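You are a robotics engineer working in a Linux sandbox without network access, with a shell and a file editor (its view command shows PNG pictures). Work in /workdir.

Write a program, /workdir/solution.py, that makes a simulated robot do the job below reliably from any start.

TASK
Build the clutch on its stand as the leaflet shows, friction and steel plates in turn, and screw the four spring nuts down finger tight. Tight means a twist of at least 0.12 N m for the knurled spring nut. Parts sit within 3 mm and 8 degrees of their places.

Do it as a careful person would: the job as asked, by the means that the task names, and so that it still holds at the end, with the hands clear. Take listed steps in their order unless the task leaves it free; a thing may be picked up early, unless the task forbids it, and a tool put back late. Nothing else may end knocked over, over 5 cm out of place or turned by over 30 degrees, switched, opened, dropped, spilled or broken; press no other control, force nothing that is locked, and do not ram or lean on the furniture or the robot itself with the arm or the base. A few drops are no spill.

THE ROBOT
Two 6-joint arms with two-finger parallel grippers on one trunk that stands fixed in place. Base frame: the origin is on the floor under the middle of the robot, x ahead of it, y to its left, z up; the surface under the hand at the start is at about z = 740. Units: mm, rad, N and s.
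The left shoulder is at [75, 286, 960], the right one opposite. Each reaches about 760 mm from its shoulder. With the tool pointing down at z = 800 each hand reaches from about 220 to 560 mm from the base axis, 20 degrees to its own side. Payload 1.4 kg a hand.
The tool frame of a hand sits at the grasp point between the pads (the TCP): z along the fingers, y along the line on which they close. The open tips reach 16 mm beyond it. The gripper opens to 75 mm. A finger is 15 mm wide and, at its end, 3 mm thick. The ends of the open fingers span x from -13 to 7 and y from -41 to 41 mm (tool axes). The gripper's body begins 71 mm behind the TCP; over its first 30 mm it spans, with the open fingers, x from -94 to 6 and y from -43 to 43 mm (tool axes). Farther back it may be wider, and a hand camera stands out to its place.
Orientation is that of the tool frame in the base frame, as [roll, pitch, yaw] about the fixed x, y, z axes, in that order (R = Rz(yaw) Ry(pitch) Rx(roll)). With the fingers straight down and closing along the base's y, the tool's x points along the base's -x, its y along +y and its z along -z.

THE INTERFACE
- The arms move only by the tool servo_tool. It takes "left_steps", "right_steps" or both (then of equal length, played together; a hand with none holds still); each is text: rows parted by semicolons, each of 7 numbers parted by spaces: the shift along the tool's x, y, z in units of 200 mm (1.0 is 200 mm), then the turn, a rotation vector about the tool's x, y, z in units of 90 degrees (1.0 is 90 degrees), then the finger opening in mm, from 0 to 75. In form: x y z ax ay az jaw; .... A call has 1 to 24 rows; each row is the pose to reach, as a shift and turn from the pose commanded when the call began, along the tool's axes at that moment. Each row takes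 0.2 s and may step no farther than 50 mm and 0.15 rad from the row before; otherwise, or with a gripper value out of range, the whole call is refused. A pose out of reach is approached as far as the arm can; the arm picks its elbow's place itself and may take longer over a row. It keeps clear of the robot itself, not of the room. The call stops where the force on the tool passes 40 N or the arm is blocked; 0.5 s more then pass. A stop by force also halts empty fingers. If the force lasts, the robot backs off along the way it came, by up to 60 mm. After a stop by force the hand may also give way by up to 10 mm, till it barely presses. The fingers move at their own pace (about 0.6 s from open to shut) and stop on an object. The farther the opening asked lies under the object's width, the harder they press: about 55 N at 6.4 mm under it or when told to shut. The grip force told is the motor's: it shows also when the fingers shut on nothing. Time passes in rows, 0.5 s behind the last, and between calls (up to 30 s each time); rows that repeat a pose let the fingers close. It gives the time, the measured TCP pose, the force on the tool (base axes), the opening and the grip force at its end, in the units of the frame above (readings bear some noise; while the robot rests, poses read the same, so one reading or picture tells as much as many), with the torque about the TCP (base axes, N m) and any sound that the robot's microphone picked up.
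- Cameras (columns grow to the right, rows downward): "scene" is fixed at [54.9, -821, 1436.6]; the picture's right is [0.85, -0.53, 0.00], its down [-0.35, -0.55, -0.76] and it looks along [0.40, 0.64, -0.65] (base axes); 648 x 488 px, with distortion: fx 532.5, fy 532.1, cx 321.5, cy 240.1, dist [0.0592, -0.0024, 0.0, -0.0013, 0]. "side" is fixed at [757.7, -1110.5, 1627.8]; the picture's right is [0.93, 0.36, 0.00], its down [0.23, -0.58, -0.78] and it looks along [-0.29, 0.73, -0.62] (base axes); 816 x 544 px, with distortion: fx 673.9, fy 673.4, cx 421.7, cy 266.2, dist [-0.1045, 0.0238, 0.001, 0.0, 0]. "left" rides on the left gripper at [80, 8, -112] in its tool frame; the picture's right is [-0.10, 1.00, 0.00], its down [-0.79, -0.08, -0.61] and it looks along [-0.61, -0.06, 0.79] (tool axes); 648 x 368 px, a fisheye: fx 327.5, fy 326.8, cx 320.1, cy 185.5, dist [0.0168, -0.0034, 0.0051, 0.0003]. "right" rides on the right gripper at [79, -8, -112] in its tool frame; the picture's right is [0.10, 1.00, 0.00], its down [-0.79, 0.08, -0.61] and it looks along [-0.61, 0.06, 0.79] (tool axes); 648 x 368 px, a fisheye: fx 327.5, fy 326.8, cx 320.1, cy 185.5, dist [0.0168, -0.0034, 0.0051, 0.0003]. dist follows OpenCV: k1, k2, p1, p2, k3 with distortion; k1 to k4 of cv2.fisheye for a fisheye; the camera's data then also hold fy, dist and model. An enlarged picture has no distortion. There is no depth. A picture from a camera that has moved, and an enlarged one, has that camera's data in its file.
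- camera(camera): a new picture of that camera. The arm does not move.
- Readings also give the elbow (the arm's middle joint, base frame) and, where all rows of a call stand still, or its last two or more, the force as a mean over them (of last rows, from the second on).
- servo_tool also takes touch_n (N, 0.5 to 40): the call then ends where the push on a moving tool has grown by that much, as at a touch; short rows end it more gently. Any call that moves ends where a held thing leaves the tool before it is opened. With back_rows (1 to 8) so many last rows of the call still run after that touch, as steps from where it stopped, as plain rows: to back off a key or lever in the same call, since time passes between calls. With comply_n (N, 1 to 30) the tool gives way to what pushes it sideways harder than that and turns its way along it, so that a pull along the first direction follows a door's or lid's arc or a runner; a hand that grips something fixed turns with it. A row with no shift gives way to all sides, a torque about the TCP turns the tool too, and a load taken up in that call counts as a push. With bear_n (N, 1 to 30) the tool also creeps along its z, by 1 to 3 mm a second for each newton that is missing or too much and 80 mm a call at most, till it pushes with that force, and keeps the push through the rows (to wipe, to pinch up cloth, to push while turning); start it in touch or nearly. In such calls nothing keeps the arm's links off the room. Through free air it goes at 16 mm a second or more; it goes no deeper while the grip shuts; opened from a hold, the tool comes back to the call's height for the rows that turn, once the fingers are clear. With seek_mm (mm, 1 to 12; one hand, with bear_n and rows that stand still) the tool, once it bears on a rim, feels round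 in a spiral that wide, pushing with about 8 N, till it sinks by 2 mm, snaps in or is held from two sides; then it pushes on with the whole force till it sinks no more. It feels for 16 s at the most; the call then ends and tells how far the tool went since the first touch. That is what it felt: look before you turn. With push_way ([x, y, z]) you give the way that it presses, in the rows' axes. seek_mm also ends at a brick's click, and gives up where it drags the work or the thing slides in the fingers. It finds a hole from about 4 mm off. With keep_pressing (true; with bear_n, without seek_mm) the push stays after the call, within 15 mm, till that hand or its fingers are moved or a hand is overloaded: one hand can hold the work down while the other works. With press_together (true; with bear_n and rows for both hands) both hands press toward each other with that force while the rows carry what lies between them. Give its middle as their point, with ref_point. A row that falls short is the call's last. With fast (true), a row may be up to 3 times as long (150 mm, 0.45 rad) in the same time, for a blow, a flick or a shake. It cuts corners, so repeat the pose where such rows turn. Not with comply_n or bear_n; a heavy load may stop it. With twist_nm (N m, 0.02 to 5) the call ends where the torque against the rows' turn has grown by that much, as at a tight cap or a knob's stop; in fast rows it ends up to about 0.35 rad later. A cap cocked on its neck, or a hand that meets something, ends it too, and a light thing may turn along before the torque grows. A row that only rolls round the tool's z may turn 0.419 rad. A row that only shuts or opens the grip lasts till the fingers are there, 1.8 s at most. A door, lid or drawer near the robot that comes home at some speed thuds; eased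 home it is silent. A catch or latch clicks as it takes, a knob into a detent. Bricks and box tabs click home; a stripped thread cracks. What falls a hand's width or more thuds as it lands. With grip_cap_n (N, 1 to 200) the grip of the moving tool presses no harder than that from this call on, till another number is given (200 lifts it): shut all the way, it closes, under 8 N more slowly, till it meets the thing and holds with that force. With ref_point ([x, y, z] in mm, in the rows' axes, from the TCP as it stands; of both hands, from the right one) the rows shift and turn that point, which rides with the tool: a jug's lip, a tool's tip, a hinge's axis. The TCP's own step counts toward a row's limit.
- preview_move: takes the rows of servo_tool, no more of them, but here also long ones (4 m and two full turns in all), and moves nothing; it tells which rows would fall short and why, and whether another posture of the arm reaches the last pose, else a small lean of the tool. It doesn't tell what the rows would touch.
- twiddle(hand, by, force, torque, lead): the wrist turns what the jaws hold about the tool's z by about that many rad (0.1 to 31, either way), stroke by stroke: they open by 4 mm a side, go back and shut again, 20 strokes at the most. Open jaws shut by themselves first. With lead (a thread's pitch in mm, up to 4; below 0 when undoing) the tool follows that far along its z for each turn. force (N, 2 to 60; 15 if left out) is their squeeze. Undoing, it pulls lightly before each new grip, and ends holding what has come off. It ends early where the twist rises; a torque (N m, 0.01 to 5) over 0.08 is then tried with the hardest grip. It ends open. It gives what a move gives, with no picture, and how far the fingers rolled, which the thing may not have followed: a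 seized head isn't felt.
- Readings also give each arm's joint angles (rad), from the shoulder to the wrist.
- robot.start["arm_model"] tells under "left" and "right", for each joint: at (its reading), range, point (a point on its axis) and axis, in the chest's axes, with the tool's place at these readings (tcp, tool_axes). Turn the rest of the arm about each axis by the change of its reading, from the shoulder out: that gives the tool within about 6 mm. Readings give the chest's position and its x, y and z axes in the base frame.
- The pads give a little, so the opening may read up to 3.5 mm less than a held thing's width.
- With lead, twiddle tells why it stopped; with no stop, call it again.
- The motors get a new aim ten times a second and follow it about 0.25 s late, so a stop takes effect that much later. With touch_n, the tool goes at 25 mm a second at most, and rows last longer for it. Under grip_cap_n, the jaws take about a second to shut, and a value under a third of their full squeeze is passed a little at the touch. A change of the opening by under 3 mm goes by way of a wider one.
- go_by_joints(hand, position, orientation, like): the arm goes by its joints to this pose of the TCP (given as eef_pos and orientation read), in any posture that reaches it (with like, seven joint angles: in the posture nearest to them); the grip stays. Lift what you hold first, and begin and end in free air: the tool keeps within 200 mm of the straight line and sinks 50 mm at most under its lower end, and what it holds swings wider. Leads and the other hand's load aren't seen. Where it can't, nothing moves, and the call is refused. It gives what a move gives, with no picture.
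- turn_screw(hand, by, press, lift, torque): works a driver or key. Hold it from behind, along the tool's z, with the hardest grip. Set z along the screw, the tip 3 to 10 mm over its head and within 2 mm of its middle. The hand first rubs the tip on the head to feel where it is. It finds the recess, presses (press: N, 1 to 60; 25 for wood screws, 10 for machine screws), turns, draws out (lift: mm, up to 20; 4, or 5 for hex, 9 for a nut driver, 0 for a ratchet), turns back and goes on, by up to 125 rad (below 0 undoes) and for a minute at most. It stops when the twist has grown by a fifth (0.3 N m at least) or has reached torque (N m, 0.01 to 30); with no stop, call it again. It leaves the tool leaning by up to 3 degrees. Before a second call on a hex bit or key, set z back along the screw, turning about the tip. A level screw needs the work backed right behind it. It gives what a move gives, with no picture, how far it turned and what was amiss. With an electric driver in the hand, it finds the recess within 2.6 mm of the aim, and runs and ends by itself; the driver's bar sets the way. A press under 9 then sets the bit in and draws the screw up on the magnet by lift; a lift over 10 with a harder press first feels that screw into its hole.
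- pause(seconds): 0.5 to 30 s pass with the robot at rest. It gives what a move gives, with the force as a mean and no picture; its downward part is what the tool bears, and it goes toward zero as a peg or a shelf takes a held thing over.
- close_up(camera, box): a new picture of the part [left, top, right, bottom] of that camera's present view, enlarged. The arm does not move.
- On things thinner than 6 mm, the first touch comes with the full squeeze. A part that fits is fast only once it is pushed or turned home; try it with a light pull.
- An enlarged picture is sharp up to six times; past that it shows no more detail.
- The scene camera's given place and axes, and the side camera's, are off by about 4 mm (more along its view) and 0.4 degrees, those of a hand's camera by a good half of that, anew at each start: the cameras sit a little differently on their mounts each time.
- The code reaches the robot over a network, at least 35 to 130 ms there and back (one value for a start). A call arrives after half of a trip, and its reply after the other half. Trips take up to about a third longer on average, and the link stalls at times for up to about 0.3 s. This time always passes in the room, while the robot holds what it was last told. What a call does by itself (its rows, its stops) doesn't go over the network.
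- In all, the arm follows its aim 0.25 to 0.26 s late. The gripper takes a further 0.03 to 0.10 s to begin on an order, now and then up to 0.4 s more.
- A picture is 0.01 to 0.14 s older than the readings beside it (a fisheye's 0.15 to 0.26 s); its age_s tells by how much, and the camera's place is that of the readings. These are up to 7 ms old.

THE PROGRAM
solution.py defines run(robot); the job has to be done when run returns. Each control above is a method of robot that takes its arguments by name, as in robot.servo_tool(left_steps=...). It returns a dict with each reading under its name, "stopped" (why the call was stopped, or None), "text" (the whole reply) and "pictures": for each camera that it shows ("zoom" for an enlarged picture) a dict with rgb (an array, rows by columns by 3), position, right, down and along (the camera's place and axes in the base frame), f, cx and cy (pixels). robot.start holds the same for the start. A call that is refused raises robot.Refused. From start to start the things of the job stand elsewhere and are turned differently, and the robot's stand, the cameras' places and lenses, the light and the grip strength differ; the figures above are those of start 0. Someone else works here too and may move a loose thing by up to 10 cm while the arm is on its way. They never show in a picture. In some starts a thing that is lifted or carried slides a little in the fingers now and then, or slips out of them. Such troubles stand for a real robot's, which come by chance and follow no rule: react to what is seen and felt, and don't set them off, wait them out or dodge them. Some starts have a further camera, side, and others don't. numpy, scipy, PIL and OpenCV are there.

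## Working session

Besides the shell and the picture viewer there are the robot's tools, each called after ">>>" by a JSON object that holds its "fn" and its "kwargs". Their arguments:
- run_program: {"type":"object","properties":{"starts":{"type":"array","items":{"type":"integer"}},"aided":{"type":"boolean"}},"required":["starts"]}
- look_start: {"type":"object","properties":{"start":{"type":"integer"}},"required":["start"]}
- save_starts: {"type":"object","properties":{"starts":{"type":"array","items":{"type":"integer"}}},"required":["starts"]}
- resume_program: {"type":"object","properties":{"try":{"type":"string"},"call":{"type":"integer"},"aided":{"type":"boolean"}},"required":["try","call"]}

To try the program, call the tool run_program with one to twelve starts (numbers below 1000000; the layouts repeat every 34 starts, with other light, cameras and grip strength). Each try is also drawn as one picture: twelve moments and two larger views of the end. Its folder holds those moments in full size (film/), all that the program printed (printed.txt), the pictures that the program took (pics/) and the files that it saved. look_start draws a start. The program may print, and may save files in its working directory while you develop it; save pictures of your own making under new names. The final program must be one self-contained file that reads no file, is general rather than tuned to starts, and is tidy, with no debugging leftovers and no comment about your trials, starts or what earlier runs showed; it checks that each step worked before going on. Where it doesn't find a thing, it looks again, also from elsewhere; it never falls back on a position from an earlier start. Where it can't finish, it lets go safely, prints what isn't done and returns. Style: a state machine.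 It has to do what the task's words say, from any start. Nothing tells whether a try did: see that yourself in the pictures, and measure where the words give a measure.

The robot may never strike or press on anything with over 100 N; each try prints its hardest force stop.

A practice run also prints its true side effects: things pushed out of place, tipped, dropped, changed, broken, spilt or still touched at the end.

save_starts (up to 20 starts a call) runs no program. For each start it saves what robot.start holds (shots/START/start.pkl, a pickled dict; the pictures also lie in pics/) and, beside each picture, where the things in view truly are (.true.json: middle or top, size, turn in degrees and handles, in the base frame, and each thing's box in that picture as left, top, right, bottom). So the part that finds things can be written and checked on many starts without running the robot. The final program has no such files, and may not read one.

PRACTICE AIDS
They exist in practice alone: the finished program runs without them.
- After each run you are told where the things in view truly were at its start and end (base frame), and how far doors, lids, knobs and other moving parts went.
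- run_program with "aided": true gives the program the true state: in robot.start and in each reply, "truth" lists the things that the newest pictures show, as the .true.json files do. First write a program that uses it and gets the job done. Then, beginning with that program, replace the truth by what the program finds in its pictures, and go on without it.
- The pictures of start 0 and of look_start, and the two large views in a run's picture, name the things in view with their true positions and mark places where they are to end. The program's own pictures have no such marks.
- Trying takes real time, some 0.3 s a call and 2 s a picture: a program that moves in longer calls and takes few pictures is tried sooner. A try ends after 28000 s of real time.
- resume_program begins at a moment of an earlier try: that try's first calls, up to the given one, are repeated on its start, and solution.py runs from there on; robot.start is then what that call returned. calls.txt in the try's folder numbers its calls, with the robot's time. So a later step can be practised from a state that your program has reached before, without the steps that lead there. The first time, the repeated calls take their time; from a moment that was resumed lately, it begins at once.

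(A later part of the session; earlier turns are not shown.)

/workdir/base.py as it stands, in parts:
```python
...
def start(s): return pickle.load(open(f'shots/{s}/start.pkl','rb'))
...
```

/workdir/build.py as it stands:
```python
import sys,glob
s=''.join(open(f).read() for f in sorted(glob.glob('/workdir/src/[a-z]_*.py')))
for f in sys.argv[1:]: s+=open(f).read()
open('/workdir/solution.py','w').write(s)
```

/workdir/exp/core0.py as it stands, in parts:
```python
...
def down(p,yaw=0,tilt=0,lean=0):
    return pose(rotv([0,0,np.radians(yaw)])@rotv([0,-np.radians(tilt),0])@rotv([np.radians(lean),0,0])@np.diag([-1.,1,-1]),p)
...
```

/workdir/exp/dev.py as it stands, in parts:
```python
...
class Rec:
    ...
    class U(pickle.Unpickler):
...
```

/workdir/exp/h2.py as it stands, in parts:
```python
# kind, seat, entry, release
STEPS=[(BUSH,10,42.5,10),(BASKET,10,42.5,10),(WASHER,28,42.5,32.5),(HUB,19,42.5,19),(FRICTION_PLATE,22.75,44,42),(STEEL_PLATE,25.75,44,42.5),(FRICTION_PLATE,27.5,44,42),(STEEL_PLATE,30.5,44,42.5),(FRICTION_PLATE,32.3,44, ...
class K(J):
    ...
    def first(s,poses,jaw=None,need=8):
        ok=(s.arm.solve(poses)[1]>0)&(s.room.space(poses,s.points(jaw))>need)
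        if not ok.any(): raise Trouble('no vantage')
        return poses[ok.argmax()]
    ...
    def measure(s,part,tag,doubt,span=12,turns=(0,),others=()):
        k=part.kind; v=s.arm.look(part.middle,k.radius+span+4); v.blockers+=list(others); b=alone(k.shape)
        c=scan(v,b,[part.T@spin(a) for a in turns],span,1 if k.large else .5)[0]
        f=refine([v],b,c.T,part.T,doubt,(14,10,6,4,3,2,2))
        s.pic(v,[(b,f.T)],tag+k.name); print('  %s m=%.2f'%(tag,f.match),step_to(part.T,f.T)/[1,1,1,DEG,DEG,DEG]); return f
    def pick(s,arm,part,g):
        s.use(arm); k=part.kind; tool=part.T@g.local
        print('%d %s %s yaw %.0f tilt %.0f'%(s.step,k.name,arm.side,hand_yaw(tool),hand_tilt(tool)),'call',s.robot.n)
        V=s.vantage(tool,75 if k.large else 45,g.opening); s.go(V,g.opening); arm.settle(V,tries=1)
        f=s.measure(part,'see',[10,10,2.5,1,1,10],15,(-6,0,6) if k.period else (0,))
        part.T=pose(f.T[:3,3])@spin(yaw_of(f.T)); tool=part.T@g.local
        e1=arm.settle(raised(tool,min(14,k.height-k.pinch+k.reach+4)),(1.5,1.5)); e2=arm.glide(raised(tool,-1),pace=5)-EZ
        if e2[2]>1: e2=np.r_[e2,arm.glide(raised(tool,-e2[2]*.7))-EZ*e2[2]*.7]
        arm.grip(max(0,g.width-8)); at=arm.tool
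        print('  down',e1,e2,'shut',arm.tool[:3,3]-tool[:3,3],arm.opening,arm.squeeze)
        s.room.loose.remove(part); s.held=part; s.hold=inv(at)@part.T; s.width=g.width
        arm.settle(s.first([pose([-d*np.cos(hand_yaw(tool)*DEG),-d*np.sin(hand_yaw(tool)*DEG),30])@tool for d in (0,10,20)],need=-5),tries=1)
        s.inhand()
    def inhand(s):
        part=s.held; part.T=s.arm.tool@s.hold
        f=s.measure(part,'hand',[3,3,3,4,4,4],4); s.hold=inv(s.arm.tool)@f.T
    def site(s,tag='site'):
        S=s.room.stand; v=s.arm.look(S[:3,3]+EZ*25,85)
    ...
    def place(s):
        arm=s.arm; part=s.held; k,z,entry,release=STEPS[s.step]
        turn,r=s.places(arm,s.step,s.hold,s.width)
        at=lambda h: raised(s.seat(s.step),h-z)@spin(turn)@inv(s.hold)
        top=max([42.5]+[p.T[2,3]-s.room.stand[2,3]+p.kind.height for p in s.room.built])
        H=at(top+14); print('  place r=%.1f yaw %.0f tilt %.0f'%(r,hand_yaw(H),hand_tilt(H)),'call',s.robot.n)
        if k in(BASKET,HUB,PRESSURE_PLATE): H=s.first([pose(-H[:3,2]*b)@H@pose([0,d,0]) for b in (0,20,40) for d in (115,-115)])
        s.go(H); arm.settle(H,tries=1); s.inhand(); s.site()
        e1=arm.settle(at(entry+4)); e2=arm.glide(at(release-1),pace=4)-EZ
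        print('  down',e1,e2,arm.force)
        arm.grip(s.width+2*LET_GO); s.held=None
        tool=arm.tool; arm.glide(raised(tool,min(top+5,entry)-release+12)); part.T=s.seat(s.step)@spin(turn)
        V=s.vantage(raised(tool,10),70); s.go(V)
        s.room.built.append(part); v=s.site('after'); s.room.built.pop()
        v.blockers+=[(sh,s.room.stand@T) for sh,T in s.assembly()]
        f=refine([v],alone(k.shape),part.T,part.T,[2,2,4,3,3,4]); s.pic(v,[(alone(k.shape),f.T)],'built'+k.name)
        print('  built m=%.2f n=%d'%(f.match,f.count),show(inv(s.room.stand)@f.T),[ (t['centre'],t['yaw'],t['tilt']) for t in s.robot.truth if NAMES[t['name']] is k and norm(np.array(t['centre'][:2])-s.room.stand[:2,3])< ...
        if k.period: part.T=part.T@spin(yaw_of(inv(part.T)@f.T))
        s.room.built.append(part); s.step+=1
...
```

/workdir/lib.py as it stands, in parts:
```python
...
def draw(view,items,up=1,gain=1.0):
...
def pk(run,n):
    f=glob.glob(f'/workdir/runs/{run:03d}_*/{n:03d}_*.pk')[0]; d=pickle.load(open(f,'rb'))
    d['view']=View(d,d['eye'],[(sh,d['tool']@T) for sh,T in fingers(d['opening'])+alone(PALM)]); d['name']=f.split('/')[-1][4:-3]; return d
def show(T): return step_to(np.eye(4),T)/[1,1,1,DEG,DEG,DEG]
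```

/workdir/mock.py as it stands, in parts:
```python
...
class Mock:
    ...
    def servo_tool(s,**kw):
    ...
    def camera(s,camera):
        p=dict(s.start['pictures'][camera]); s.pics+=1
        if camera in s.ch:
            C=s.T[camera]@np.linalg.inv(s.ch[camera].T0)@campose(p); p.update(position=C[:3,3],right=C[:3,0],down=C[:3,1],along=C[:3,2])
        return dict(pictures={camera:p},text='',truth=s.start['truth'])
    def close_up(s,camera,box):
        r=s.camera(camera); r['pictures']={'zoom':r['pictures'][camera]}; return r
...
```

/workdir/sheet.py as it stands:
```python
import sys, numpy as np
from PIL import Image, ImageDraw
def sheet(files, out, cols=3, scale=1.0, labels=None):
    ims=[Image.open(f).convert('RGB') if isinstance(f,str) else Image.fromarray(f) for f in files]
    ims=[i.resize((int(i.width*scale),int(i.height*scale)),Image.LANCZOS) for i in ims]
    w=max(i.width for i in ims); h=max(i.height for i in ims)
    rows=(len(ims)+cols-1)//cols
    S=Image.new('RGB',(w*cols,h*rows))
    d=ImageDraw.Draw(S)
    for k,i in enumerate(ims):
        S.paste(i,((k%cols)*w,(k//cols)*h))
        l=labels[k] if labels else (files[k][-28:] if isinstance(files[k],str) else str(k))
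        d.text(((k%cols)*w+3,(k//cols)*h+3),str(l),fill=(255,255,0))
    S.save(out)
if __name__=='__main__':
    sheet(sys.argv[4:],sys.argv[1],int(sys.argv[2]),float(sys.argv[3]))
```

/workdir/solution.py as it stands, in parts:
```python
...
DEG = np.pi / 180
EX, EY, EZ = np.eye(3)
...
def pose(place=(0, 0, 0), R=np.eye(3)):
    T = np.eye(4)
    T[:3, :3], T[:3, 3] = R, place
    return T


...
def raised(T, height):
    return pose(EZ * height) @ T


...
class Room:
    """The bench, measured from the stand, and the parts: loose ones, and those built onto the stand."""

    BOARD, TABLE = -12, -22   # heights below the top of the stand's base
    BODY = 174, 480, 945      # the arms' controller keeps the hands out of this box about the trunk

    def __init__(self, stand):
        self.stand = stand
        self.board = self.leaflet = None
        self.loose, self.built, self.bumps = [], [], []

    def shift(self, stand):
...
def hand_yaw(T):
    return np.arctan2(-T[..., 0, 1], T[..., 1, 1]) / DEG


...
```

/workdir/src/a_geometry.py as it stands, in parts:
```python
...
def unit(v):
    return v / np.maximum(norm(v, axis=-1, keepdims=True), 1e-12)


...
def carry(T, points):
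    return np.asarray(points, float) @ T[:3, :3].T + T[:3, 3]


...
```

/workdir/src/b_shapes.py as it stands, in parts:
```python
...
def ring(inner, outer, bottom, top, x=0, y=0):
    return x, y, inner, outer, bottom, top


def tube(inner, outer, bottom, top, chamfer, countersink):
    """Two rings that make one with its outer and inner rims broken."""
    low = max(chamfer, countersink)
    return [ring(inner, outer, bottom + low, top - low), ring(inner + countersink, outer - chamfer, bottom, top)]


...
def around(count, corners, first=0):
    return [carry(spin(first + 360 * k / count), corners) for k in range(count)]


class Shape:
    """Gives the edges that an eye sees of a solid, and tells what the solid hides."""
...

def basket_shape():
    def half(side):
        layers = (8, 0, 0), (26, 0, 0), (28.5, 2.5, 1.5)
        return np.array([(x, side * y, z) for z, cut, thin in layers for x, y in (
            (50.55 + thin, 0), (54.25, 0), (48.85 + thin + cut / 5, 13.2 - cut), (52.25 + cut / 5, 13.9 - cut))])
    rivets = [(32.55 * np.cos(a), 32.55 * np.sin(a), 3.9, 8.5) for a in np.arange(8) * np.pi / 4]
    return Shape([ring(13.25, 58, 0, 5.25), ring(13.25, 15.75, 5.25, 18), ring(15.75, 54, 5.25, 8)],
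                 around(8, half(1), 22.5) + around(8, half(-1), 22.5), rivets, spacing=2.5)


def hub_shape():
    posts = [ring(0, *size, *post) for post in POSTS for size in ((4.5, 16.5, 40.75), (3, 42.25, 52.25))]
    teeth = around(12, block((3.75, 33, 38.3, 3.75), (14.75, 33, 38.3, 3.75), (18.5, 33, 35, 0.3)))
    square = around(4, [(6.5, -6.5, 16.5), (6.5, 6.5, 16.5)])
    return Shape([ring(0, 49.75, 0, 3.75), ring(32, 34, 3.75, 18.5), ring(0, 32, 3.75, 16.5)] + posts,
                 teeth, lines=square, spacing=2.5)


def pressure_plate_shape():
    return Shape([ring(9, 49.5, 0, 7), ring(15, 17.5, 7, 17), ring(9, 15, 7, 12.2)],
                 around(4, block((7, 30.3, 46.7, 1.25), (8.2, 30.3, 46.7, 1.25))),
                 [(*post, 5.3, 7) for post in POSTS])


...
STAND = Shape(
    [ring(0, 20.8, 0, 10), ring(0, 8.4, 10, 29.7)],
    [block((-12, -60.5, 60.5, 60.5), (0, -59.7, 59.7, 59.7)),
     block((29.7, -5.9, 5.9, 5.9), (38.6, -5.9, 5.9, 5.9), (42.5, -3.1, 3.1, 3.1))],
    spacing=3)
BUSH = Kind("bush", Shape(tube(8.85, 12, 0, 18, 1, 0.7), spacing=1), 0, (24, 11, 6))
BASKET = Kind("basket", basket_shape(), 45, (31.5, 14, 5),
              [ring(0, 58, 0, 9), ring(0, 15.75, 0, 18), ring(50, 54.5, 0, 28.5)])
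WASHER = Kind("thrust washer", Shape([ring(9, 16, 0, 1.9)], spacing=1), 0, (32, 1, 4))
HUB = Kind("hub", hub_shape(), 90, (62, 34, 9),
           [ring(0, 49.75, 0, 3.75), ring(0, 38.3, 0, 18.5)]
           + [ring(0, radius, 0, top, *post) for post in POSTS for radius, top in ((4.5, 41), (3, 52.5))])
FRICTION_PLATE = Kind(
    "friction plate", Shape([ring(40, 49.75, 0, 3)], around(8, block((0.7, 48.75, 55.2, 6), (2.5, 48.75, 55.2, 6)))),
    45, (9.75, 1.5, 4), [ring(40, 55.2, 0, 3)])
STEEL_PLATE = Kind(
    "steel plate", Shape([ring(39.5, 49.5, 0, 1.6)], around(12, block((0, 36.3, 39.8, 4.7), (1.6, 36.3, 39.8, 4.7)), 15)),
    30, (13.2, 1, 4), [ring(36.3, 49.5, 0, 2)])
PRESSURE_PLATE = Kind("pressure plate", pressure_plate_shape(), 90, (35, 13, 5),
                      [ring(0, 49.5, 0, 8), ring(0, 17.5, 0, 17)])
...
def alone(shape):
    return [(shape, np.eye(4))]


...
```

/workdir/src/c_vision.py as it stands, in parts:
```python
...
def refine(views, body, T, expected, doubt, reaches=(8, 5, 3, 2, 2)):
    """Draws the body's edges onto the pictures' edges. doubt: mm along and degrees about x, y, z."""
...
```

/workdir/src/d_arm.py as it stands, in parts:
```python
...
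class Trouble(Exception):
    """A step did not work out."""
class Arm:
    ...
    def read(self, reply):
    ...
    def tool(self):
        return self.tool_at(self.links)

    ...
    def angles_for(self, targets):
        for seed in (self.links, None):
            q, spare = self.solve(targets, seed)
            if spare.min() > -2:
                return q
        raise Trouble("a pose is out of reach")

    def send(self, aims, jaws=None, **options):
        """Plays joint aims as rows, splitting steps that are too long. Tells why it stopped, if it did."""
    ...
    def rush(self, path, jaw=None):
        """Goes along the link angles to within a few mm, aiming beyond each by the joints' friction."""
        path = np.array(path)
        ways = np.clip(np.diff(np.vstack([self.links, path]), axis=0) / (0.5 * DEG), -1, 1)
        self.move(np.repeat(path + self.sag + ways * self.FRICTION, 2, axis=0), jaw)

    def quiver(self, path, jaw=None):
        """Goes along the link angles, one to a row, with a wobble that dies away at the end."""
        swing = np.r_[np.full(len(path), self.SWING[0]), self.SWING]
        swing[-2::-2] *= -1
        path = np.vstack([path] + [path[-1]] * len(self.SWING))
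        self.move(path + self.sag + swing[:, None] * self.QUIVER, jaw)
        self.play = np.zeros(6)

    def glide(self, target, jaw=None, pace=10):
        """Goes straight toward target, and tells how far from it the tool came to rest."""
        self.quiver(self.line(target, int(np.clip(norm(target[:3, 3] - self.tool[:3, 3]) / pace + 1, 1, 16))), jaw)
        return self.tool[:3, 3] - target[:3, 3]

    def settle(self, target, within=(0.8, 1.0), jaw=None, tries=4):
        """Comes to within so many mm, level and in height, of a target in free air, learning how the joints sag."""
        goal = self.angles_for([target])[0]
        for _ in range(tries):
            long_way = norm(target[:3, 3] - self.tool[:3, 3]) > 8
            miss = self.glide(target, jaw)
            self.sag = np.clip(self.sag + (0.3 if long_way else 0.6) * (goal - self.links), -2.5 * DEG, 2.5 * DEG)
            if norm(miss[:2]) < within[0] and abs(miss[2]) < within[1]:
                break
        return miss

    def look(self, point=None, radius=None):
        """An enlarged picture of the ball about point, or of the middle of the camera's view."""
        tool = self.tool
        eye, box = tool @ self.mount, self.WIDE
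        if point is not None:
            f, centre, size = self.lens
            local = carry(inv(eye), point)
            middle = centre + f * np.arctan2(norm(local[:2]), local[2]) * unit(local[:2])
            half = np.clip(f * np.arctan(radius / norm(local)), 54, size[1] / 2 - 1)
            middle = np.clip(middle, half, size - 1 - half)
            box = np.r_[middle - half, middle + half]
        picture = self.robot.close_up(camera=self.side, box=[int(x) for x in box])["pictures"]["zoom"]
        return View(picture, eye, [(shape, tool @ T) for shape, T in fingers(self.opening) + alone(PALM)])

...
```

```bash
cd /workdir && python3 - <<'E'
s=open('src/b_shapes.py').read()
a=s.index('def basket_shape'); b=s.index('def hub_shape')
s=s[:a]+'''def basket_shape():
    def half(side):
        layers = (8.1, 0, 0), (26.5, 0, 0), (29, 2.5, 1.5)
        return np.array([(x, side * y, z) for z, cut, thin in layers for x, y in (
            (51.4 + thin, 0), (55.15, 0), (49.7 + thin + cut / 5, 13.4 - cut), (53.15 + cut / 5, 14.1 - cut))])
    rivets = [(33.1 * np.cos(a), 33.1 * np.sin(a), 4, 8.6) for a in np.arange(8) * np.pi / 4]
    return Shape([ring(13.5, 58.8, 0, 5.3), ring(13.5, 16, 5.3, 18.3), ring(16, 54.9, 5.3, 8.1)],
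                 around(8, half(1), 22.5) + around(8, half(-1), 22.5), rivets, spacing=2.5)


'''+s[b:]
s=s.replace('(31.5, 14, 5)','(32, 14, 5)').replace('[ring(0, 58, 0, 9), ring(0, 15.75, 0, 18), ring(50, 54.5, 0, 28.5)]','[ring(0, 58.5, 0, 9), ring(0, 16, 0, 18.3), ring(51, 55.2, 0, 29)]')
s=s.replace('ring(9, 49.5, 0, 7), ring(15, 17.5, 7, 17), ring(9, 15, 7, 12.2)','ring(9, 49.2, 0, 7), ring(14.9, 17.4, 7, 16.9), ring(9, 14.9, 7, 12.1)').replace('30.3, 46.7','30.1, 46.4')
s=s.replace('ring(40, 49.75, 0, 3)','ring(39.8, 49.5, 0, 3)').replace('48.75, 55.2, 6','48.5, 54.9, 6').replace('[ring(40, 55.2, 0, 3)]','[ring(39.8, 55, 0, 3)]')
s=s.replace('ring(39.5, 49.5, 0, 1.6)','ring(39.4, 49.4, 0, 1.6)').replace('36.3, 39.8, 4.7','36.2, 39.7, 4.7')
s=s.replace('(-12, -60.5, 60.5, 60.5), (0, -59.7, 59.7, 59.7)','(-12, -60.65, 60.65, 60.65), (0, -59.85, 59.85, 59.85)')
open('src/b_shapes.py','w').write(s)
s=open('src/e_room.py').read()
s=s.replace('BOARD, TABLE = -12, -22 ','BOARD, TABLE = -15.5, -25.5')
open('src/e_room.py','w').write(s)
s=open('src/d_arm.py').read()
a=s.index('    def settle'); b=s.index('    def look')
s=s[:a]+'''    def settle(self, target, within=(0.8, 1.0), jaw=None, tries=4):
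        """Comes to within so many mm, level and in height, of a target in free air, learning how the joints sag."""
        goal = self.angles_for([target])[0]
        for _ in range(tries):
            long_way = norm(target[:3, 3] - self.tool[:3, 3]) > 8
            miss = self.glide(target, jaw)
            if norm(miss[:2]) > 12 or miss[2] > 9:
                raise Trouble("something is in the hand's way")
            self.sag += (0.9 if miss[2] < -3 else 0.25 if long_way else 0.6) * (goal - self.links)
            if norm(miss[:2]) < within[0] and abs(miss[2]) < within[1]:
                break
        return miss

    def stir(self, target, radius):
        """Circles once about target, so that a part that has caught on a rim finds its hole."""
        turn = np.arange(9) * np.pi / 4
        self.quiver(self.angles_for([pose(radius * np.array([np.cos(a), np.sin(a), 0])) @ target for a in turn] + [target]))
        return self.tool[:3, 3] - target[:3, 3]

'''+s[b:]
open('src/d_arm.py','w').write(s)
s=open('exp/h2.py').read()
a=s.index("        arm.settle(s.first([pose([-d"); b=s.index("        s.inhand()\n    def inhand")
s=s[:a]+'''        s.bare=arm.sag.copy(); U=s.first([pose([-d*np.cos(hand_yaw(tool)*DEG),-d*np.sin(hand_yaw(tool)*DEG),45])@tool for d in (0,10,20,30)],need=-5)
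        arm.rush(arm.angles_for([U])); print('  lift',arm.tool[:3,3]-U[:3,3],arm.settle(U,(3,3),tries=2),arm.force)
'''+s[b:]
s=s.replace("H=at(top+14)","H=at(top+(25 if k.large else 14))")
s=s.replace("        e1=arm.settle(at(entry+4)); e2=arm.glide(at(release-1),pace=4)-EZ\n        print('  down',e1,e2,arm.force)\n",
'''        if k in(BASKET,HUB,PRESSURE_PLATE): arm.settle(at(top+20),tries=1)
        e=[arm.settle(at(entry+3))]; h=entry+1
        while h>release:
            h=max(release,h-9); e.append(arm.glide(at(h-1),pace=3))
            for r in (1.5,3):
                if e[-1][2]>4.5: e.append('stir'); e.append(arm.stir(at(h-1),r))
            if e[-1][2]>4.5: break
        print('  down',*e,'h',h,arm.force)
''')
s=s.replace("s.held=None\n        tool=arm.tool; arm.glide(raised(tool,min(top+5,entry)-release+12))","s.held=None; arm.sag=s.bare\n        tool=arm.tool; arm.glide(raised(tool,max(top,entry)-h+5))")
s=s.replace("(BASKET,10,42.5,10)","(BASKET,10,30,10)").replace("(HUB,19,42.5,19)","(HUB,19,40,19)")
s=s.replace("        if k.period: part.T=part.T@spin","        if f.match<.2: raise Trouble('not built')\n        if k.period: part.T=part.T@spin")
s=s.replace("s.hold=inv(s.arm.tool)@f.T\n","s.hold=inv(s.arm.tool)@f.T\n")
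open('exp/h2.py','w').write(s)
E
python3 build.py exp/dev.py exp/h1.py exp/h2.py && python3 -c "import ast;ast.parse(open('solution.py').read())"
```

```text
(no output)
```

>>> {"fn": "resume_program", "kwargs": {"try": "012_start0", "call": 26, "aided": true}}

```text
start 0: the program crashed; ended at 82 s after 25 calls; force stops 0; side effects: none; picture: runs/016_start0/film.png
truly, at the start (base frame, mm): bronze bush middle [540.0, -20.0, 759.0], turned -179.0 degrees; clutch basket middle [357.0, 105.0, 764.0], turned -90.0 degrees; thrust washer middle [313.0, 2.0, 758.0], turned -90.0 degrees; clutch hub middle [295.0, -331.0, 776.0], turned 158.0 degrees; friction plate middle [513.0, 105.0, 758.0], turned -90.0 degrees; steel plate middle [513.0, -470.0, 758.0], turned -90.0 degrees; friction plate middle [513.0, 250.0, 758.0], turned -90.0 degrees; steel plate middle [357.0, -470.0, 758.0], turned -90.0 degrees; friction plate middle [357.0, 250.0, 758.0], turned -90.0 degrees; pressure plate middle [542.0, -334.0, 759.0], turned 31.0 degrees; release bearing middle [247.0, -58.0, 744.0], turned 67.0 degrees; clutch spring middle [240.0, 56.0, 750.0], turned -15.0 degrees; clutch spring middle [434.0, -346.0, 760.0], turned -107.0 degrees; clutch spring middle [416.0, -311.0, 760.0], turned -122.0 degrees; clutch spring middle [437.0, -245.0, 760.0], turned 157.0 degrees; lifter pin middle [418.0, -388.0, 760.0], turned 16.0 degrees
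truly, at the end (base frame, mm): bronze bush middle [502.0, -110.0, 806.0], turned 173.0 degrees; clutch basket middle [357.0, 105.0, 764.0], turned -90.0 degrees; thrust washer middle [313.0, 2.0, 758.0], turned -90.0 degrees; clutch hub middle [295.0, -331.0, 776.0], turned 158.0 degrees; friction plate middle [513.0, 105.0, 758.0], turned -90.0 degrees; steel plate middle [513.0, -470.0, 758.0], turned -90.0 degrees; friction plate middle [513.0, 250.0, 758.0], turned -90.0 degrees; steel plate middle [357.0, -470.0, 758.0], turned -90.0 degrees; friction plate middle [357.0, 250.0, 758.0], turned -90.0 degrees; pressure plate middle [542.0, -334.0, 759.0], turned 31.0 degrees; release bearing middle [247.0, -58.0, 744.0], turned 67.0 degrees; clutch spring middle [240.0, 56.0, 750.0], turned -15.0 degrees; clutch spring middle [434.0, -346.0, 760.0], turned -107.0 degrees; clutch spring middle [416.0, -311.0, 760.0], turned -122.0 degrees; clutch spring middle [437.0, -245.0, 760.0], turned 157.0 degrees; lifter pin middle [418.0, -388.0, 760.0], turned 16.0 degrees
0 bush right yaw 32 tilt 30 call 26
  see m=0.28 [-1.1  0.2 -0.5  0.1  0.   4.5]
  down [-0.4  0.9  0.3] [-0.2  0.9  2.1  1.8  1.3  0.6] shut [1.8 1.3 0.6] 22.6 54.3
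  lift [-0.3 -0.1 -0.5] [0.8 0.4 0.5] [1.  1.5 0.4]
  hand m=0.35 [ 1.2  1.1 -0.9  0.3  0.2  0. ]
  place r=13.6 yaw 31 tilt 30 call 37
  hand m=0.35 [-0.1 -0.1  0.1 -0.4 -0.3 -0. ]
  site m=0.43 [ 0.7 -0.2  0.6  0.1 -0.1 -0.2]
  down [-0.2  0.2  0.7] [ 0.8 -0.1  5.2] stir [0.5 0.3 5.2] stir [0.7 0.8 5. ] h 34.5 [-0.1 -0.4  2.5]
  after m=0.21 [ 1.1  1.1 -1.1  0.3  0.3  0.3]
  built m=0.11 n=207 [  -0.1   -0.6   10.8    1.2   -1.2 -180. ] [([502.0, -110.0, 806.0], 173.0, 17)]
Traceback (most recent call last):
  File "solution.py", line 1040, in run
    j.pick(*j.plan(j.step)); j.place(); save(j)
                             ~~~~~~~^^
  File "solution.py", line 1031, in place
    if f.match<.2: raise Trouble('not built')
                   ^^^^^^^^^^^^^^^^^^^^^^^^^^
<run_path>.Trouble: not built
```

```bash
cd /workdir; head -22 runs/016_start0/printed.txt
```

```text
0 bush right yaw 32 tilt 30 call 26
  see m=0.28 [-1.1  0.2 -0.5  0.1  0.   4.5]
  down [-0.4  0.9  0.3] [-0.2  0.9  2.1  1.8  1.3  0.6] shut [1.8 1.3 0.6] 22.6 54.3
  lift [-0.3 -0.1 -0.5] [0.8 0.4 0.5] [1.  1.5 0.4]
  hand m=0.35 [ 1.2  1.1 -0.9  0.3  0.2  0. ]
  place r=13.6 yaw 31 tilt 30 call 37
  hand m=0.35 [-0.1 -0.1  0.1 -0.4 -0.3 -0. ]
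  site m=0.43 [ 0.7 -0.2  0.6  0.1 -0.1 -0.2]
  down [-0.2  0.2  0.7] [ 0.8 -0.1  5.2] stir [0.5 0.3 5.2] stir [0.7 0.8 5. ] h 34.5 [-0.1 -0.4  2.5]
  after m=0.21 [ 1.1  1.1 -1.1  0.3  0.3  0.3]
  built m=0.11 n=207 [  -0.1   -0.6   10.8    1.2   -1.2 -180. ] [([502.0, -110.0, 806.0], 173.0, 17)]
Traceback (most recent call last):
  File "solution.py", line 1040, in run
    j.pick(*j.plan(j.step)); j.place(); save(j)
                             ~~~~~~~^^
  File "solution.py", line 1031, in place
    if f.match<.2: raise Trouble('not built')
                   ^^^^^^^^^^^^^^^^^^^^^^^^^^
```

```bash
cd /workdir && cat > exp/c8.py <<'E'
exec(open('lib.py').read())
ims=[]
for run in (13,15,16):
    h=pk(run,3); d=pk(run,4); k=BUSH; b=alone(k.shape)
    S=refine([d['view']],alone(STAND),d['Ts'][0],d['Ts'][0],[20,20,20,3,3,3],(4,3,2,2))
    t=[t for t in d['truth'] if 'bush' in t['name']][0]; print(run,'stand %.2f'%S.match,show(S.T),'truth rel',np.array(t['centre'])-[500,-110,766])
    u=unit(h['Ts'][0][:3,3]-h['eye'][:3,3])
    for dd in(-4,-2,0,2,4):
        T=pose(u*dd)@h['Ts'][0]; f=refine([h['view']],b,T,T,[20,20,20,5,5,5],(6,4,3,2,2)); print('   %.2f'%f.match,carry(inv(S.T),carry(f.T,EZ*9)),show(inv(S.T)@f.T)[3:5])
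ims=[draw(h['view'],[(b,f.T)],2,1.1)[150:1100,150:1150],draw(d['view'],[(alone(STAND),S.T)],3,1.1)[0:950,450:1450]]
sheet(ims,'v/a.png',2,.8)
E
python3 exp/c8.py
```

```text
13 stand 0.44 [ 496.85 -104.03  765.55    0.06    0.      1.04] truth rel [ 1.  1. 63.]
   0.21 [ 0.4   0.19 64.21] [-1.13 -2.39]
   0.21 [ 0.37  0.18 64.23] [0.96 2.49]
   0.36 [ 0.85  0.4  63.82] [-0.91 -1.15]
   0.26 [ 2.32  1.49 62.35] [ 1.65 -0.05]
   0.18 [ 3.76  2.63 61.3 ] [ 1.85 -0.28]
15 stand 0.41 [ 498.26 -105.58  765.13    0.04   -0.14    0.49] truth rel [ 1.  3. 62.]
   0.25 [-1.06  1.89 64.54] [-0.32 -1.02]
   0.35 [ 0.21  2.88 63.2 ] [-2.67 -1.97]
   0.36 [ 0.09  2.81 63.28] [-2.61 -1.88]
   0.36 [-0.13  2.65 63.44] [-2.83 -1.52]
   0.26 [ 1.68  3.86 61.78] [-5.47 -2.42]
16 stand 0.43 [ 498.2  -105.46  765.08    0.05   -0.06    0.59] truth rel [ 2. -1. 64.]
   0.28 [ 0.26 -2.15 66.42] [1.8  0.14]
   0.35 [ 1.44 -1.38 65.43] [-0.02 -0.78]
   0.35 [ 1.38 -1.42 65.46] [-0.14 -0.65]
   0.36 [ 1.33 -1.46 65.5 ] [-0.16 -0.59]
   0.26 [ 2.96 -0.33 64.02] [-2.78 -1.01]
```

View /workdir/v/a.png

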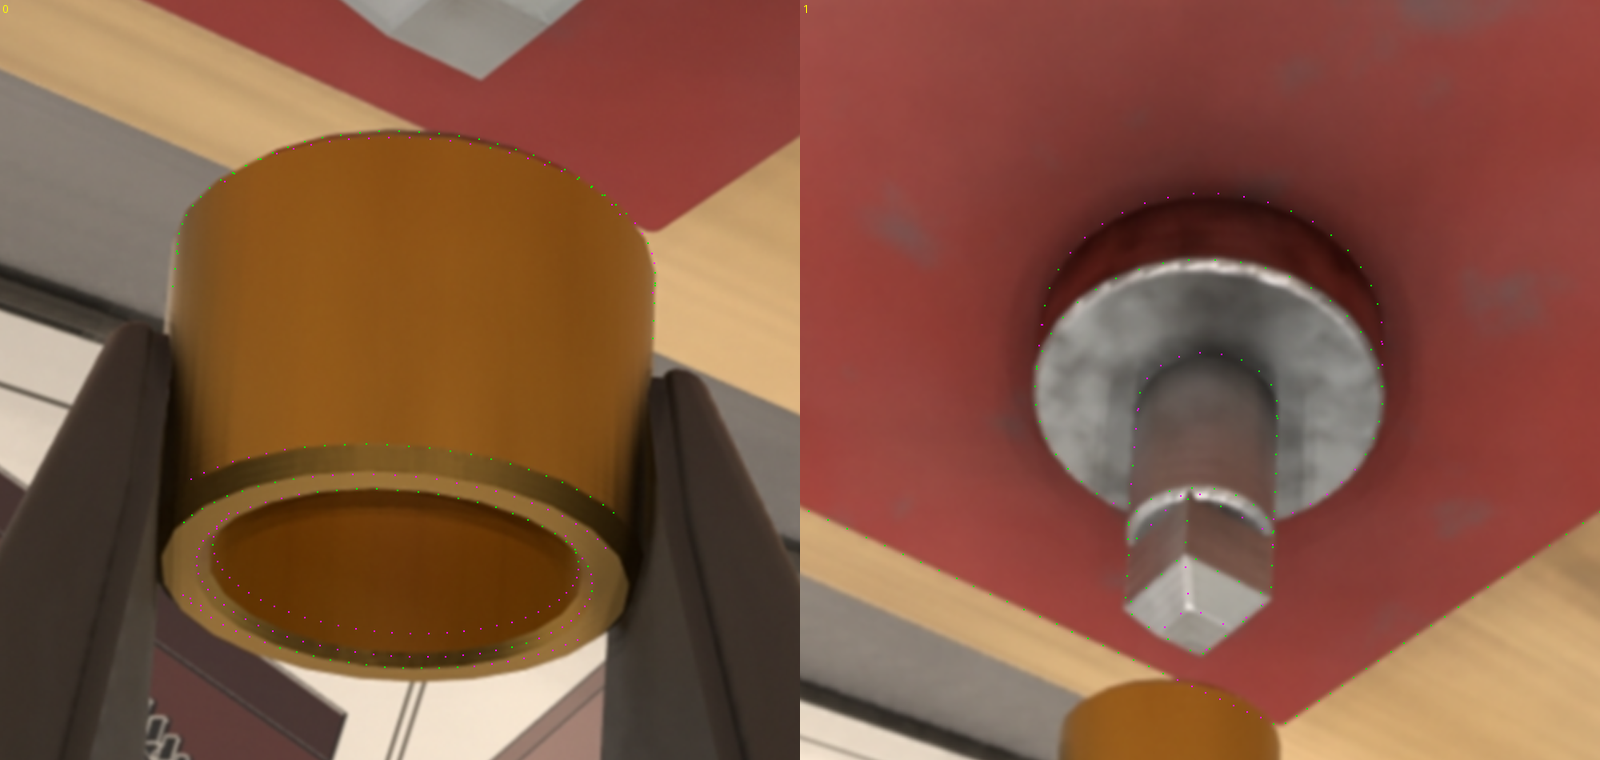

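```bash
cd /workdir && sed -n '38,48p' runs/016_start0/calls.txt | tr '\n' ';'; cat > exp/h4.py <<'E'

def run(robot):
    r=robot.start; R=Rotation.from_euler('xyz',r['right_orientation']).as_matrix(); way=[float(x) for x in R.T@-EZ]
    print(r['right_eef_pos'])
    r=robot.servo_tool(right_steps='0 0 0 0 0 0 16;0 0 0 0 0 0 16',bear_n=8,seek_mm=4,push_way=way)
    print(r['text'][:900]); r=robot.camera(camera='right'); print([t for t in r['truth'] if 'bush' in t['name']])
E
python3 build.py exp/dev.py exp/h4.py
```

```text
38 57.5 s servo_tool;39 59.7 s servo_tool;40 59.8 s close_up;41 59.9 s close_up;42 62.4 s servo_tool;43 64.5 s servo_tool;44 66.7 s servo_tool;45 69.7 s servo_tool;46 73.6 s servo_tool;47 77.6 s servo_tool;48 78.8 s servo_tool;
```

>>> {"fn": "resume_program", "kwargs": {"try": "016_start0", "call": 45, "aided": true}}

```text
start 0: the program ran to its end; ended at 83 s after 2 calls; force stops 0; side effects: cl bush is still touched; picture: runs/017_start0/film.png
truly, at the start (base frame, mm): bronze bush middle [540.0, -20.0, 759.0], turned -179.0 degrees; clutch basket middle [357.0, 105.0, 764.0], turned -90.0 degrees; thrust washer middle [313.0, 2.0, 758.0], turned -90.0 degrees; clutch hub middle [295.0, -331.0, 776.0], turned 158.0 degrees; friction plate middle [513.0, 105.0, 758.0], turned -90.0 degrees; steel plate middle [513.0, -470.0, 758.0], turned -90.0 degrees; friction plate middle [513.0, 250.0, 758.0], turned -90.0 degrees; steel plate middle [357.0, -470.0, 758.0], turned -90.0 degrees; friction plate middle [357.0, 250.0, 758.0], turned -90.0 degrees; pressure plate middle [542.0, -334.0, 759.0], turned 31.0 degrees; release bearing middle [247.0, -58.0, 744.0], turned 67.0 degrees; clutch spring middle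 [240.0, 56.0, 750.0], turned -15.0 degrees; clutch spring middle [434.0, -346.0, 760.0], turned -107.0 degrees; clutch spring middle [416.0, -311.0, 760.0], turned -122.0 degrees; clutch spring middle [437.0, -245.0, 760.0], turned 157.0 degrees; lifter pin middle [418.0, -388.0, 760.0], turned 16.0 degrees
truly, at the end (base frame, mm): bronze bush middle [501.0, -110.0, 785.0], turned 176.0 degrees; clutch basket middle [357.0, 105.0, 764.0], turned -90.0 degrees; thrust washer middle [313.0, 2.0, 758.0], turned -90.0 degrees; clutch hub middle [295.0, -331.0, 776.0], turned 158.0 degrees; friction plate middle [513.0, 105.0, 758.0], turned -90.0 degrees; steel plate middle [513.0, -470.0, 758.0], turned -90.0 degrees; friction plate middle [513.0, 250.0, 758.0], turned -90.0 degrees; steel plate middle [357.0, -470.0, 758.0], turned -90.0 degrees; friction plate middle [357.0, 250.0, 758.0], turned -90.0 degrees; pressure plate middle [542.0, -334.0, 759.0], turned 31.0 degrees; release bearing middle [247.0, -58.0, 744.0], turned 67.0 degrees; clutch spring middle [240.0, 56.0, 750.0], turned -15.0 degrees; clutch spring middle [434.0, -346.0, 760.0], turned -107.0 degrees; clutch spring middle [416.0, -311.0, 760.0], turned -122.0 degrees; clutch spring middle [437.0, -245.0, 760.0], turned 157.0 degrees; lifter pin middle [418.0, -388.0, 760.0], turned 16.0 degrees
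[498.2, -111.5, 827.8]
t: 83.3
left_eef_pos: [214.0, 562.5, 1000.8]
left_orientation: [-3.096, 0.04, -1.991]
left_ft_force: [-0.1, 0.0, 0.3]
left_mean force: [0.27, 0.32, -0.17]
left_ft_torque: [0.0, -0.01, 0.01]
left_opening: 75.0
left_gripper_force: 0.2
left_joint angles: [-1.075, 0.255, 0.0, 1.449, 1.395, 1.527, 0.075]
left_elbow: [103.1, 375.0, 1214.3]
right_eef_pos: [496.6, -111.3, 800.2]
right_orientation: [3.068, 0.551, -2.665]
right_ft_force: [0.4, 0.3, 1.2]
right_mean force: [-3.67, -1.55, 7.33]
right_ft_torque: [-0.04, 0.01, 0.0]
right_opening: 22.8
right_gripper_force: 54.6
right_joint angles: [0.372, 0.654, 0.0, 1.754, 0.192, 1.442, -0.089]
right_elbow: [229.9, -233.1, 1169.3]
right joints allow a turn about the tool's z of: [2.094, -1.92]
the right tool went since the first touch: [-1.4, 0.0, -28.0]
chest position: [-0.0, 0.2, 960.1]
chest axes: [[1.0, 0.0, 0.0], [0.0, 1.0, 0.0], [0.0, 0.0, 1.0]]

[{'name': 'bronze bush', 'centre': [501.0, -110.0, 785.0], 'size': [24.0, 24.0, 18.0], 'yaw': 176.0, 'tilt': 1, 'foot_top_z': [776.0, 795.0]}]
```

```bash
cd /workdir && python3 - <<'E'
s=open('src/b_shapes.py').read()
s=s.replace('tube(8.85, 12, 0, 18, 1, 0.7)','tube(8.9, 12.06, 0, 18.1, 1, 0.7)')
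open('src/b_shapes.py','w').write(s)
s=open('src/e_room.py').read()
s=s.replace('BOARD, TABLE = -15.5, -25.5','BOARD, TABLE = -16, -26')
open('src/e_room.py','w').write(s)
s=open('src/c_vision.py').read()
s+='''

def polish(view, body, T, expected, doubt, depths=(-4, -2, 0, 2, 4)):
    """The best of the fits that begin at several depths along the line of sight."""
    sight = unit(T[:3, 3] - view.eye[:3, 3])
    fits = [refine([view], body, pose(sight * depth) @ T, expected, doubt, (8, 5, 3, 2)) for depth in depths]
    return refine([view], body, max(fits, key=lambda fit: fit.match).T, expected, doubt, (3, 2, 2))
'''
open('src/c_vision.py','w').write(s)
s=open('src/d_arm.py').read()
a=s.index('    def settle'); b=s.index('    def look')
s=s[:a]+'''    def settle(self, target, within=(0.8, 1.0), jaw=None, tries=4):
        """Comes to within so many mm, level and in height, of a target in free air."""
        goal = self.angles_for([target])[0]
        for _ in range(tries):
            long_way = norm(target[:3, 3] - self.tool[:3, 3]) > 8
            miss = self.glide(target, jaw)
            if norm(miss) > 25:
                raise Trouble("something is in the hand's way")
            self.aim = self.aim - (0.9 if norm(miss) > 4 else 0.25 if long_way else 0.6) * (goal - self.links)
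            if norm(miss[:2]) < within[0] and abs(miss[2]) < within[1]:
                break
        return miss

    def bear(self, force, **options):
        """Presses straight down. Tells how far the tool sank."""
        before = self.tool
        way = self.chain.tool(self.q)[:3, :3].T @ -EZ
        self.send([self.aim] * 2, bear_n=force, push_way=[float(x) for x in way], **options)
        self.aim = self.q + self.sag
        return before[2, 3] - self.tool[2, 3]

'''+s[b:]
open('src/d_arm.py','w').write(s)
s=open('exp/h2.py').read()
s=s.replace("s.bare=arm.sag.copy(); ","")
s=s.replace("arm.rush(arm.angles_for([U])); print('  lift',arm.tool[:3,3]-U[:3,3],arm.settle(U,(3,3),tries=2),arm.force)",
"arm.rush(arm.angles_for([U])); e=arm.glide(U); arm.sag=(arm.angles_for([U])[0]-arm.links)*k.large; print('  lift',e,arm.force)")
s=s.replace("arm.sag=s.bare","arm.sag=np.zeros(6)")
a=s.index("            for r in (1.5,3):"); b=s.index("        print('  down',*e")
s=s[:a]+'''            if e[-1][2]>4:
                t=s.robot.t; p=arm.tool[:3,3]; arm.bear(8,seek_mm=4); e+=['seek %.0fs'%(s.robot.t-t),arm.tool[:3,3]-p]; h=release+arm.tool[2,3]-at(release)[2,3]; break
'''+s[b:]
s=s.replace("f=refine([v],b,c.T,part.T,doubt,(14,10,6,4,3,2,2))","f=polish(v,b,c.T,part.T,doubt)")
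open('exp/h2.py','w').write(s)
E
python3 build.py exp/dev.py exp/h1.py exp/h2.py && python3 -c "import ast;ast.parse(open('solution.py').read())"
```

```text
(no output)
```

>>> {"fn": "resume_program", "kwargs": {"try": "012_start0", "call": 26, "aided": true}}

```text
start 0: the program crashed; ended at 144 s after 50 calls; force stops 0; side effects: none; picture: runs/018_start0/film.png
truly, at the start (base frame, mm): bronze bush middle [540.0, -20.0, 759.0], turned -179.0 degrees; clutch basket middle [357.0, 105.0, 764.0], turned -90.0 degrees; thrust washer middle [313.0, 2.0, 758.0], turned -90.0 degrees; clutch hub middle [295.0, -331.0, 776.0], turned 158.0 degrees; friction plate middle [513.0, 105.0, 758.0], turned -90.0 degrees; steel plate middle [513.0, -470.0, 758.0], turned -90.0 degrees; friction plate middle [513.0, 250.0, 758.0], turned -90.0 degrees; steel plate middle [357.0, -470.0, 758.0], turned -90.0 degrees; friction plate middle [357.0, 250.0, 758.0], turned -90.0 degrees; pressure plate middle [542.0, -334.0, 759.0], turned 31.0 degrees; release bearing middle [247.0, -58.0, 744.0], turned 67.0 degrees; clutch spring middle [240.0, 56.0, 750.0], turned -15.0 degrees; clutch spring middle [434.0, -346.0, 760.0], turned -107.0 degrees; clutch spring middle [416.0, -311.0, 760.0], turned -122.0 degrees; clutch spring middle [437.0, -245.0, 760.0], turned 157.0 degrees; lifter pin middle [418.0, -388.0, 760.0], turned 16.0 degrees
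truly, at the end (base frame, mm): bronze bush middle [500.0, -110.0, 785.0], turned 177.0 degrees; clutch basket middle [505.0, -109.0, 802.0], turned -118.0 degrees; thrust washer middle [313.0, 2.0, 758.0], turned -90.0 degrees; clutch hub middle [295.0, -331.0, 776.0], turned 158.0 degrees; friction plate middle [513.0, 105.0, 758.0], turned -90.0 degrees; steel plate middle [513.0, -470.0, 758.0], turned -90.0 degrees; friction plate middle [513.0, 250.0, 758.0], turned -90.0 degrees; steel plate middle [357.0, -470.0, 758.0], turned -90.0 degrees; friction plate middle [357.0, 250.0, 758.0], turned -90.0 degrees; pressure plate middle [542.0, -334.0, 759.0], turned 31.0 degrees; release bearing middle [247.0, -58.0, 744.0], turned 67.0 degrees; clutch spring middle [240.0, 56.0, 750.0], turned -15.0 degrees; clutch spring middle [434.0, -346.0, 760.0], turned -107.0 degrees; clutch spring middle [416.0, -311.0, 760.0], turned -122.0 degrees; clutch spring middle [437.0, -245.0, 760.0], turned 157.0 degrees; lifter pin middle [418.0, -388.0, 760.0], turned 16.0 degrees
0 bush right yaw 32 tilt 30 call 26
  see m=0.30 [-0.1  1.  -0.8  0.3 -0.1  3.7]
  down [-0.   0.8  0.4] [ 0.   0.8  2.1  1.1  0.1 -0.1] shut [ 1.   0.  -0.4] 22.9 54.1
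  lift [-2.5 -0.1 -1.5] [-0.7 -0.5 -0.4]
  hand m=0.34 [ 0.8  0.1 -1.   0.2  0.2 -0. ]
  place r=13.6 yaw 31 tilt 30 call 36
  hand m=0.35 [-0.1 -0.1  0.1 -0.5 -0.3  0. ]
  site m=0.42 [ 0.3 -0.   0.3  0.1 -0.1 -0.3]
  down [-0.2 -0.3  0.6] [-0.2  0.2  0.5] [-0.3 -0.1  0.2] [-0.4  0.9 -0.7] [0.5 0.1 1.8] h 10 [-0.7 -1.2  1.1]
  after m=0.34 [ 0.1  0.1 -0.1  0.1 -0.   0.1]
  built m=0.28 n=141 [   1.3    0.5    9.6    5.8   -0.8 -179.9] [([500.0, -110.0, 785.0], 176.0, 0)]
1 basket right yaw 61 tilt 15 call 51
  see m=0.31 [-1.2  3.2  0.2  0.6  0.3 -0.1]
  down [-0.4 -0.2  0.8] [1.9 0.2 0.9] shut [1.6 0.6 1. ] 30.9 54.3
  lift [ -2.6  -6.  -14.3] [ 1.1  2.1 -4.8]
  hand m=0.30 [ 0.7 -0.5  0.4  0.7  0.2  0.1]
  place r=13.6 yaw 31 tilt 15 call 61
  hand m=0.29 [-0.   0.  -0.   0.1 -0.   0. ]
  site m=0.46 [ 0.2  1.3  0.6  0.5  0.6 -0.1]
  down [1.1 0.9 0.5] [2.4 0.6 7.7] seek 18s [-0.1 -0.4 -1.7] h 26.990229740316295 [-3.1 -0.4  5.3]
  after m=0.11 [ 5.6  0.2  6.  -0.4  0.   0.4]
  built m=0.10 n=1148 [   0.1    0.1   10.1    0.3   -0.2 -119.8] [([505.0, -109.0, 802.0], -118.0, 21)]
Traceback (most recent call last):
  File "solution.py", line 1048, in run
    j.pick(*j.plan(j.step)); j.place(); save(j)
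                             ~~~~~~~^^
  File "solution.py", line 1039, in place
    if f.match<.2: raise Trouble('not built')
                   ^^^^^^^^^^^^^^^^^^^^^^^^^^
<run_path>.Trouble: not built
```

```bash
cd /workdir; head -32 runs/018_start0/printed.txt
```

```text
0 bush right yaw 32 tilt 30 call 26
  see m=0.30 [-0.1  1.  -0.8  0.3 -0.1  3.7]
  down [-0.   0.8  0.4] [ 0.   0.8  2.1  1.1  0.1 -0.1] shut [ 1.   0.  -0.4] 22.9 54.1
  lift [-2.5 -0.1 -1.5] [-0.7 -0.5 -0.4]
  hand m=0.34 [ 0.8  0.1 -1.   0.2  0.2 -0. ]
  place r=13.6 yaw 31 tilt 30 call 36
  hand m=0.35 [-0.1 -0.1  0.1 -0.5 -0.3  0. ]
  site m=0.42 [ 0.3 -0.   0.3  0.1 -0.1 -0.3]
  down [-0.2 -0.3  0.6] [-0.2  0.2  0.5] [-0.3 -0.1  0.2] [-0.4  0.9 -0.7] [0.5 0.1 1.8] h 10 [-0.7 -1.2  1.1]
  after m=0.34 [ 0.1  0.1 -0.1  0.1 -0.   0.1]
  built m=0.28 n=141 [   1.3    0.5    9.6    5.8   -0.8 -179.9] [([500.0, -110.0, 785.0], 176.0, 0)]
1 basket right yaw 61 tilt 15 call 51
  see m=0.31 [-1.2  3.2  0.2  0.6  0.3 -0.1]
  down [-0.4 -0.2  0.8] [1.9 0.2 0.9] shut [1.6 0.6 1. ] 30.9 54.3
  lift [ -2.6  -6.  -14.3] [ 1.1  2.1 -4.8]
  hand m=0.30 [ 0.7 -0.5  0.4  0.7  0.2  0.1]
  place r=13.6 yaw 31 tilt 15 call 61
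  hand m=0.29 [-0.   0.  -0.   0.1 -0.   0. ]
  site m=0.46 [ 0.2  1.3  0.6  0.5  0.6 -0.1]
  down [1.1 0.9 0.5] [2.4 0.6 7.7] seek 18s [-0.1 -0.4 -1.7] h 26.990229740316295 [-3.1 -0.4  5.3]
  after m=0.11 [ 5.6  0.2  6.  -0.4  0.   0.4]
  built m=0.10 n=1148 [   0.1    0.1   10.1    0.3   -0.2 -119.8] [([505.0, -109.0, 802.0], -118.0, 21)]
Traceback (most recent call last):
  File "solution.py", line 1048, in run
    j.pick(*j.plan(j.step)); j.place(); save(j)
                             ~~~~~~~^^
  File "solution.py", line 1039, in place
    if f.match<.2: raise Trouble('not built')
```

```bash
cd /workdir && cat > exp/c9.py <<'E'
exec(open('lib.py').read())
h=pk(18,9); d=pk(18,10); S=d['Ts'][0]
t=[t for t in d['truth'] if 'basket' in t['name']][0]; print(t,np.array(t['centre'])-[500,-110,766])
print(show(S),carry(inv(S),carry(h['Ts'][0],EZ*14.5)),show(inv(S)@h['Ts'][0]))
E
python3 exp/c9.py; sed -n '62,72p' runs/018_start0/calls.txt | tr '\n' ';'; cat > exp/h4.py <<'E'

def run(robot):
    r=robot.camera(camera='right'); print(robot.start['right_eef_pos'],[t for t in r['truth'] if 'basket' in t['name']])
    R=Rotation.from_euler('xyz',robot.start['right_orientation']).as_matrix(); way=[float(x) for x in R.T@-EZ]
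    robot.close_up(camera='scene',box=[280,170,380,270])
    r=robot.servo_tool(right_steps='0 0 0 0 0 0 24;0 0 0 0 0 0 24',bear_n=12,seek_mm=7,push_way=way)
    print([l for l in r['text'].split('\n') if 'left' not in l and 'chest' not in l]); r=robot.camera(camera='right'); print([t for t in r['truth'] if 'basket' in t['name']])
E
python3 build.py exp/dev.py exp/h4.py
```

```text
{'name': 'clutch basket', 'centre': [441.0, -10.0, 845.0], 'size': [117.0, 117.0, 29.0], 'yaw': -120.0, 'tilt': 0, 'foot_top_z': [830.0, 860.0]} [-59. 100.  79.]
[ 498.12 -103.83  765.34    0.65    0.53    0.52] [-60.84 100.07  78.86] [ -60.7    99.91   64.36    0.22   -0.97 -120.  ]
62 100.4 s servo_tool;63 102.6 s servo_tool;64 102.6 s close_up;65 102.9 s close_up;66 107.4 s servo_tool;67 110.1 s servo_tool;68 112.3 s servo_tool;69 114.5 s servo_tool;70 116.9 s servo_tool;71 119.8 s servo_tool;72 137.4 s servo_tool;
```

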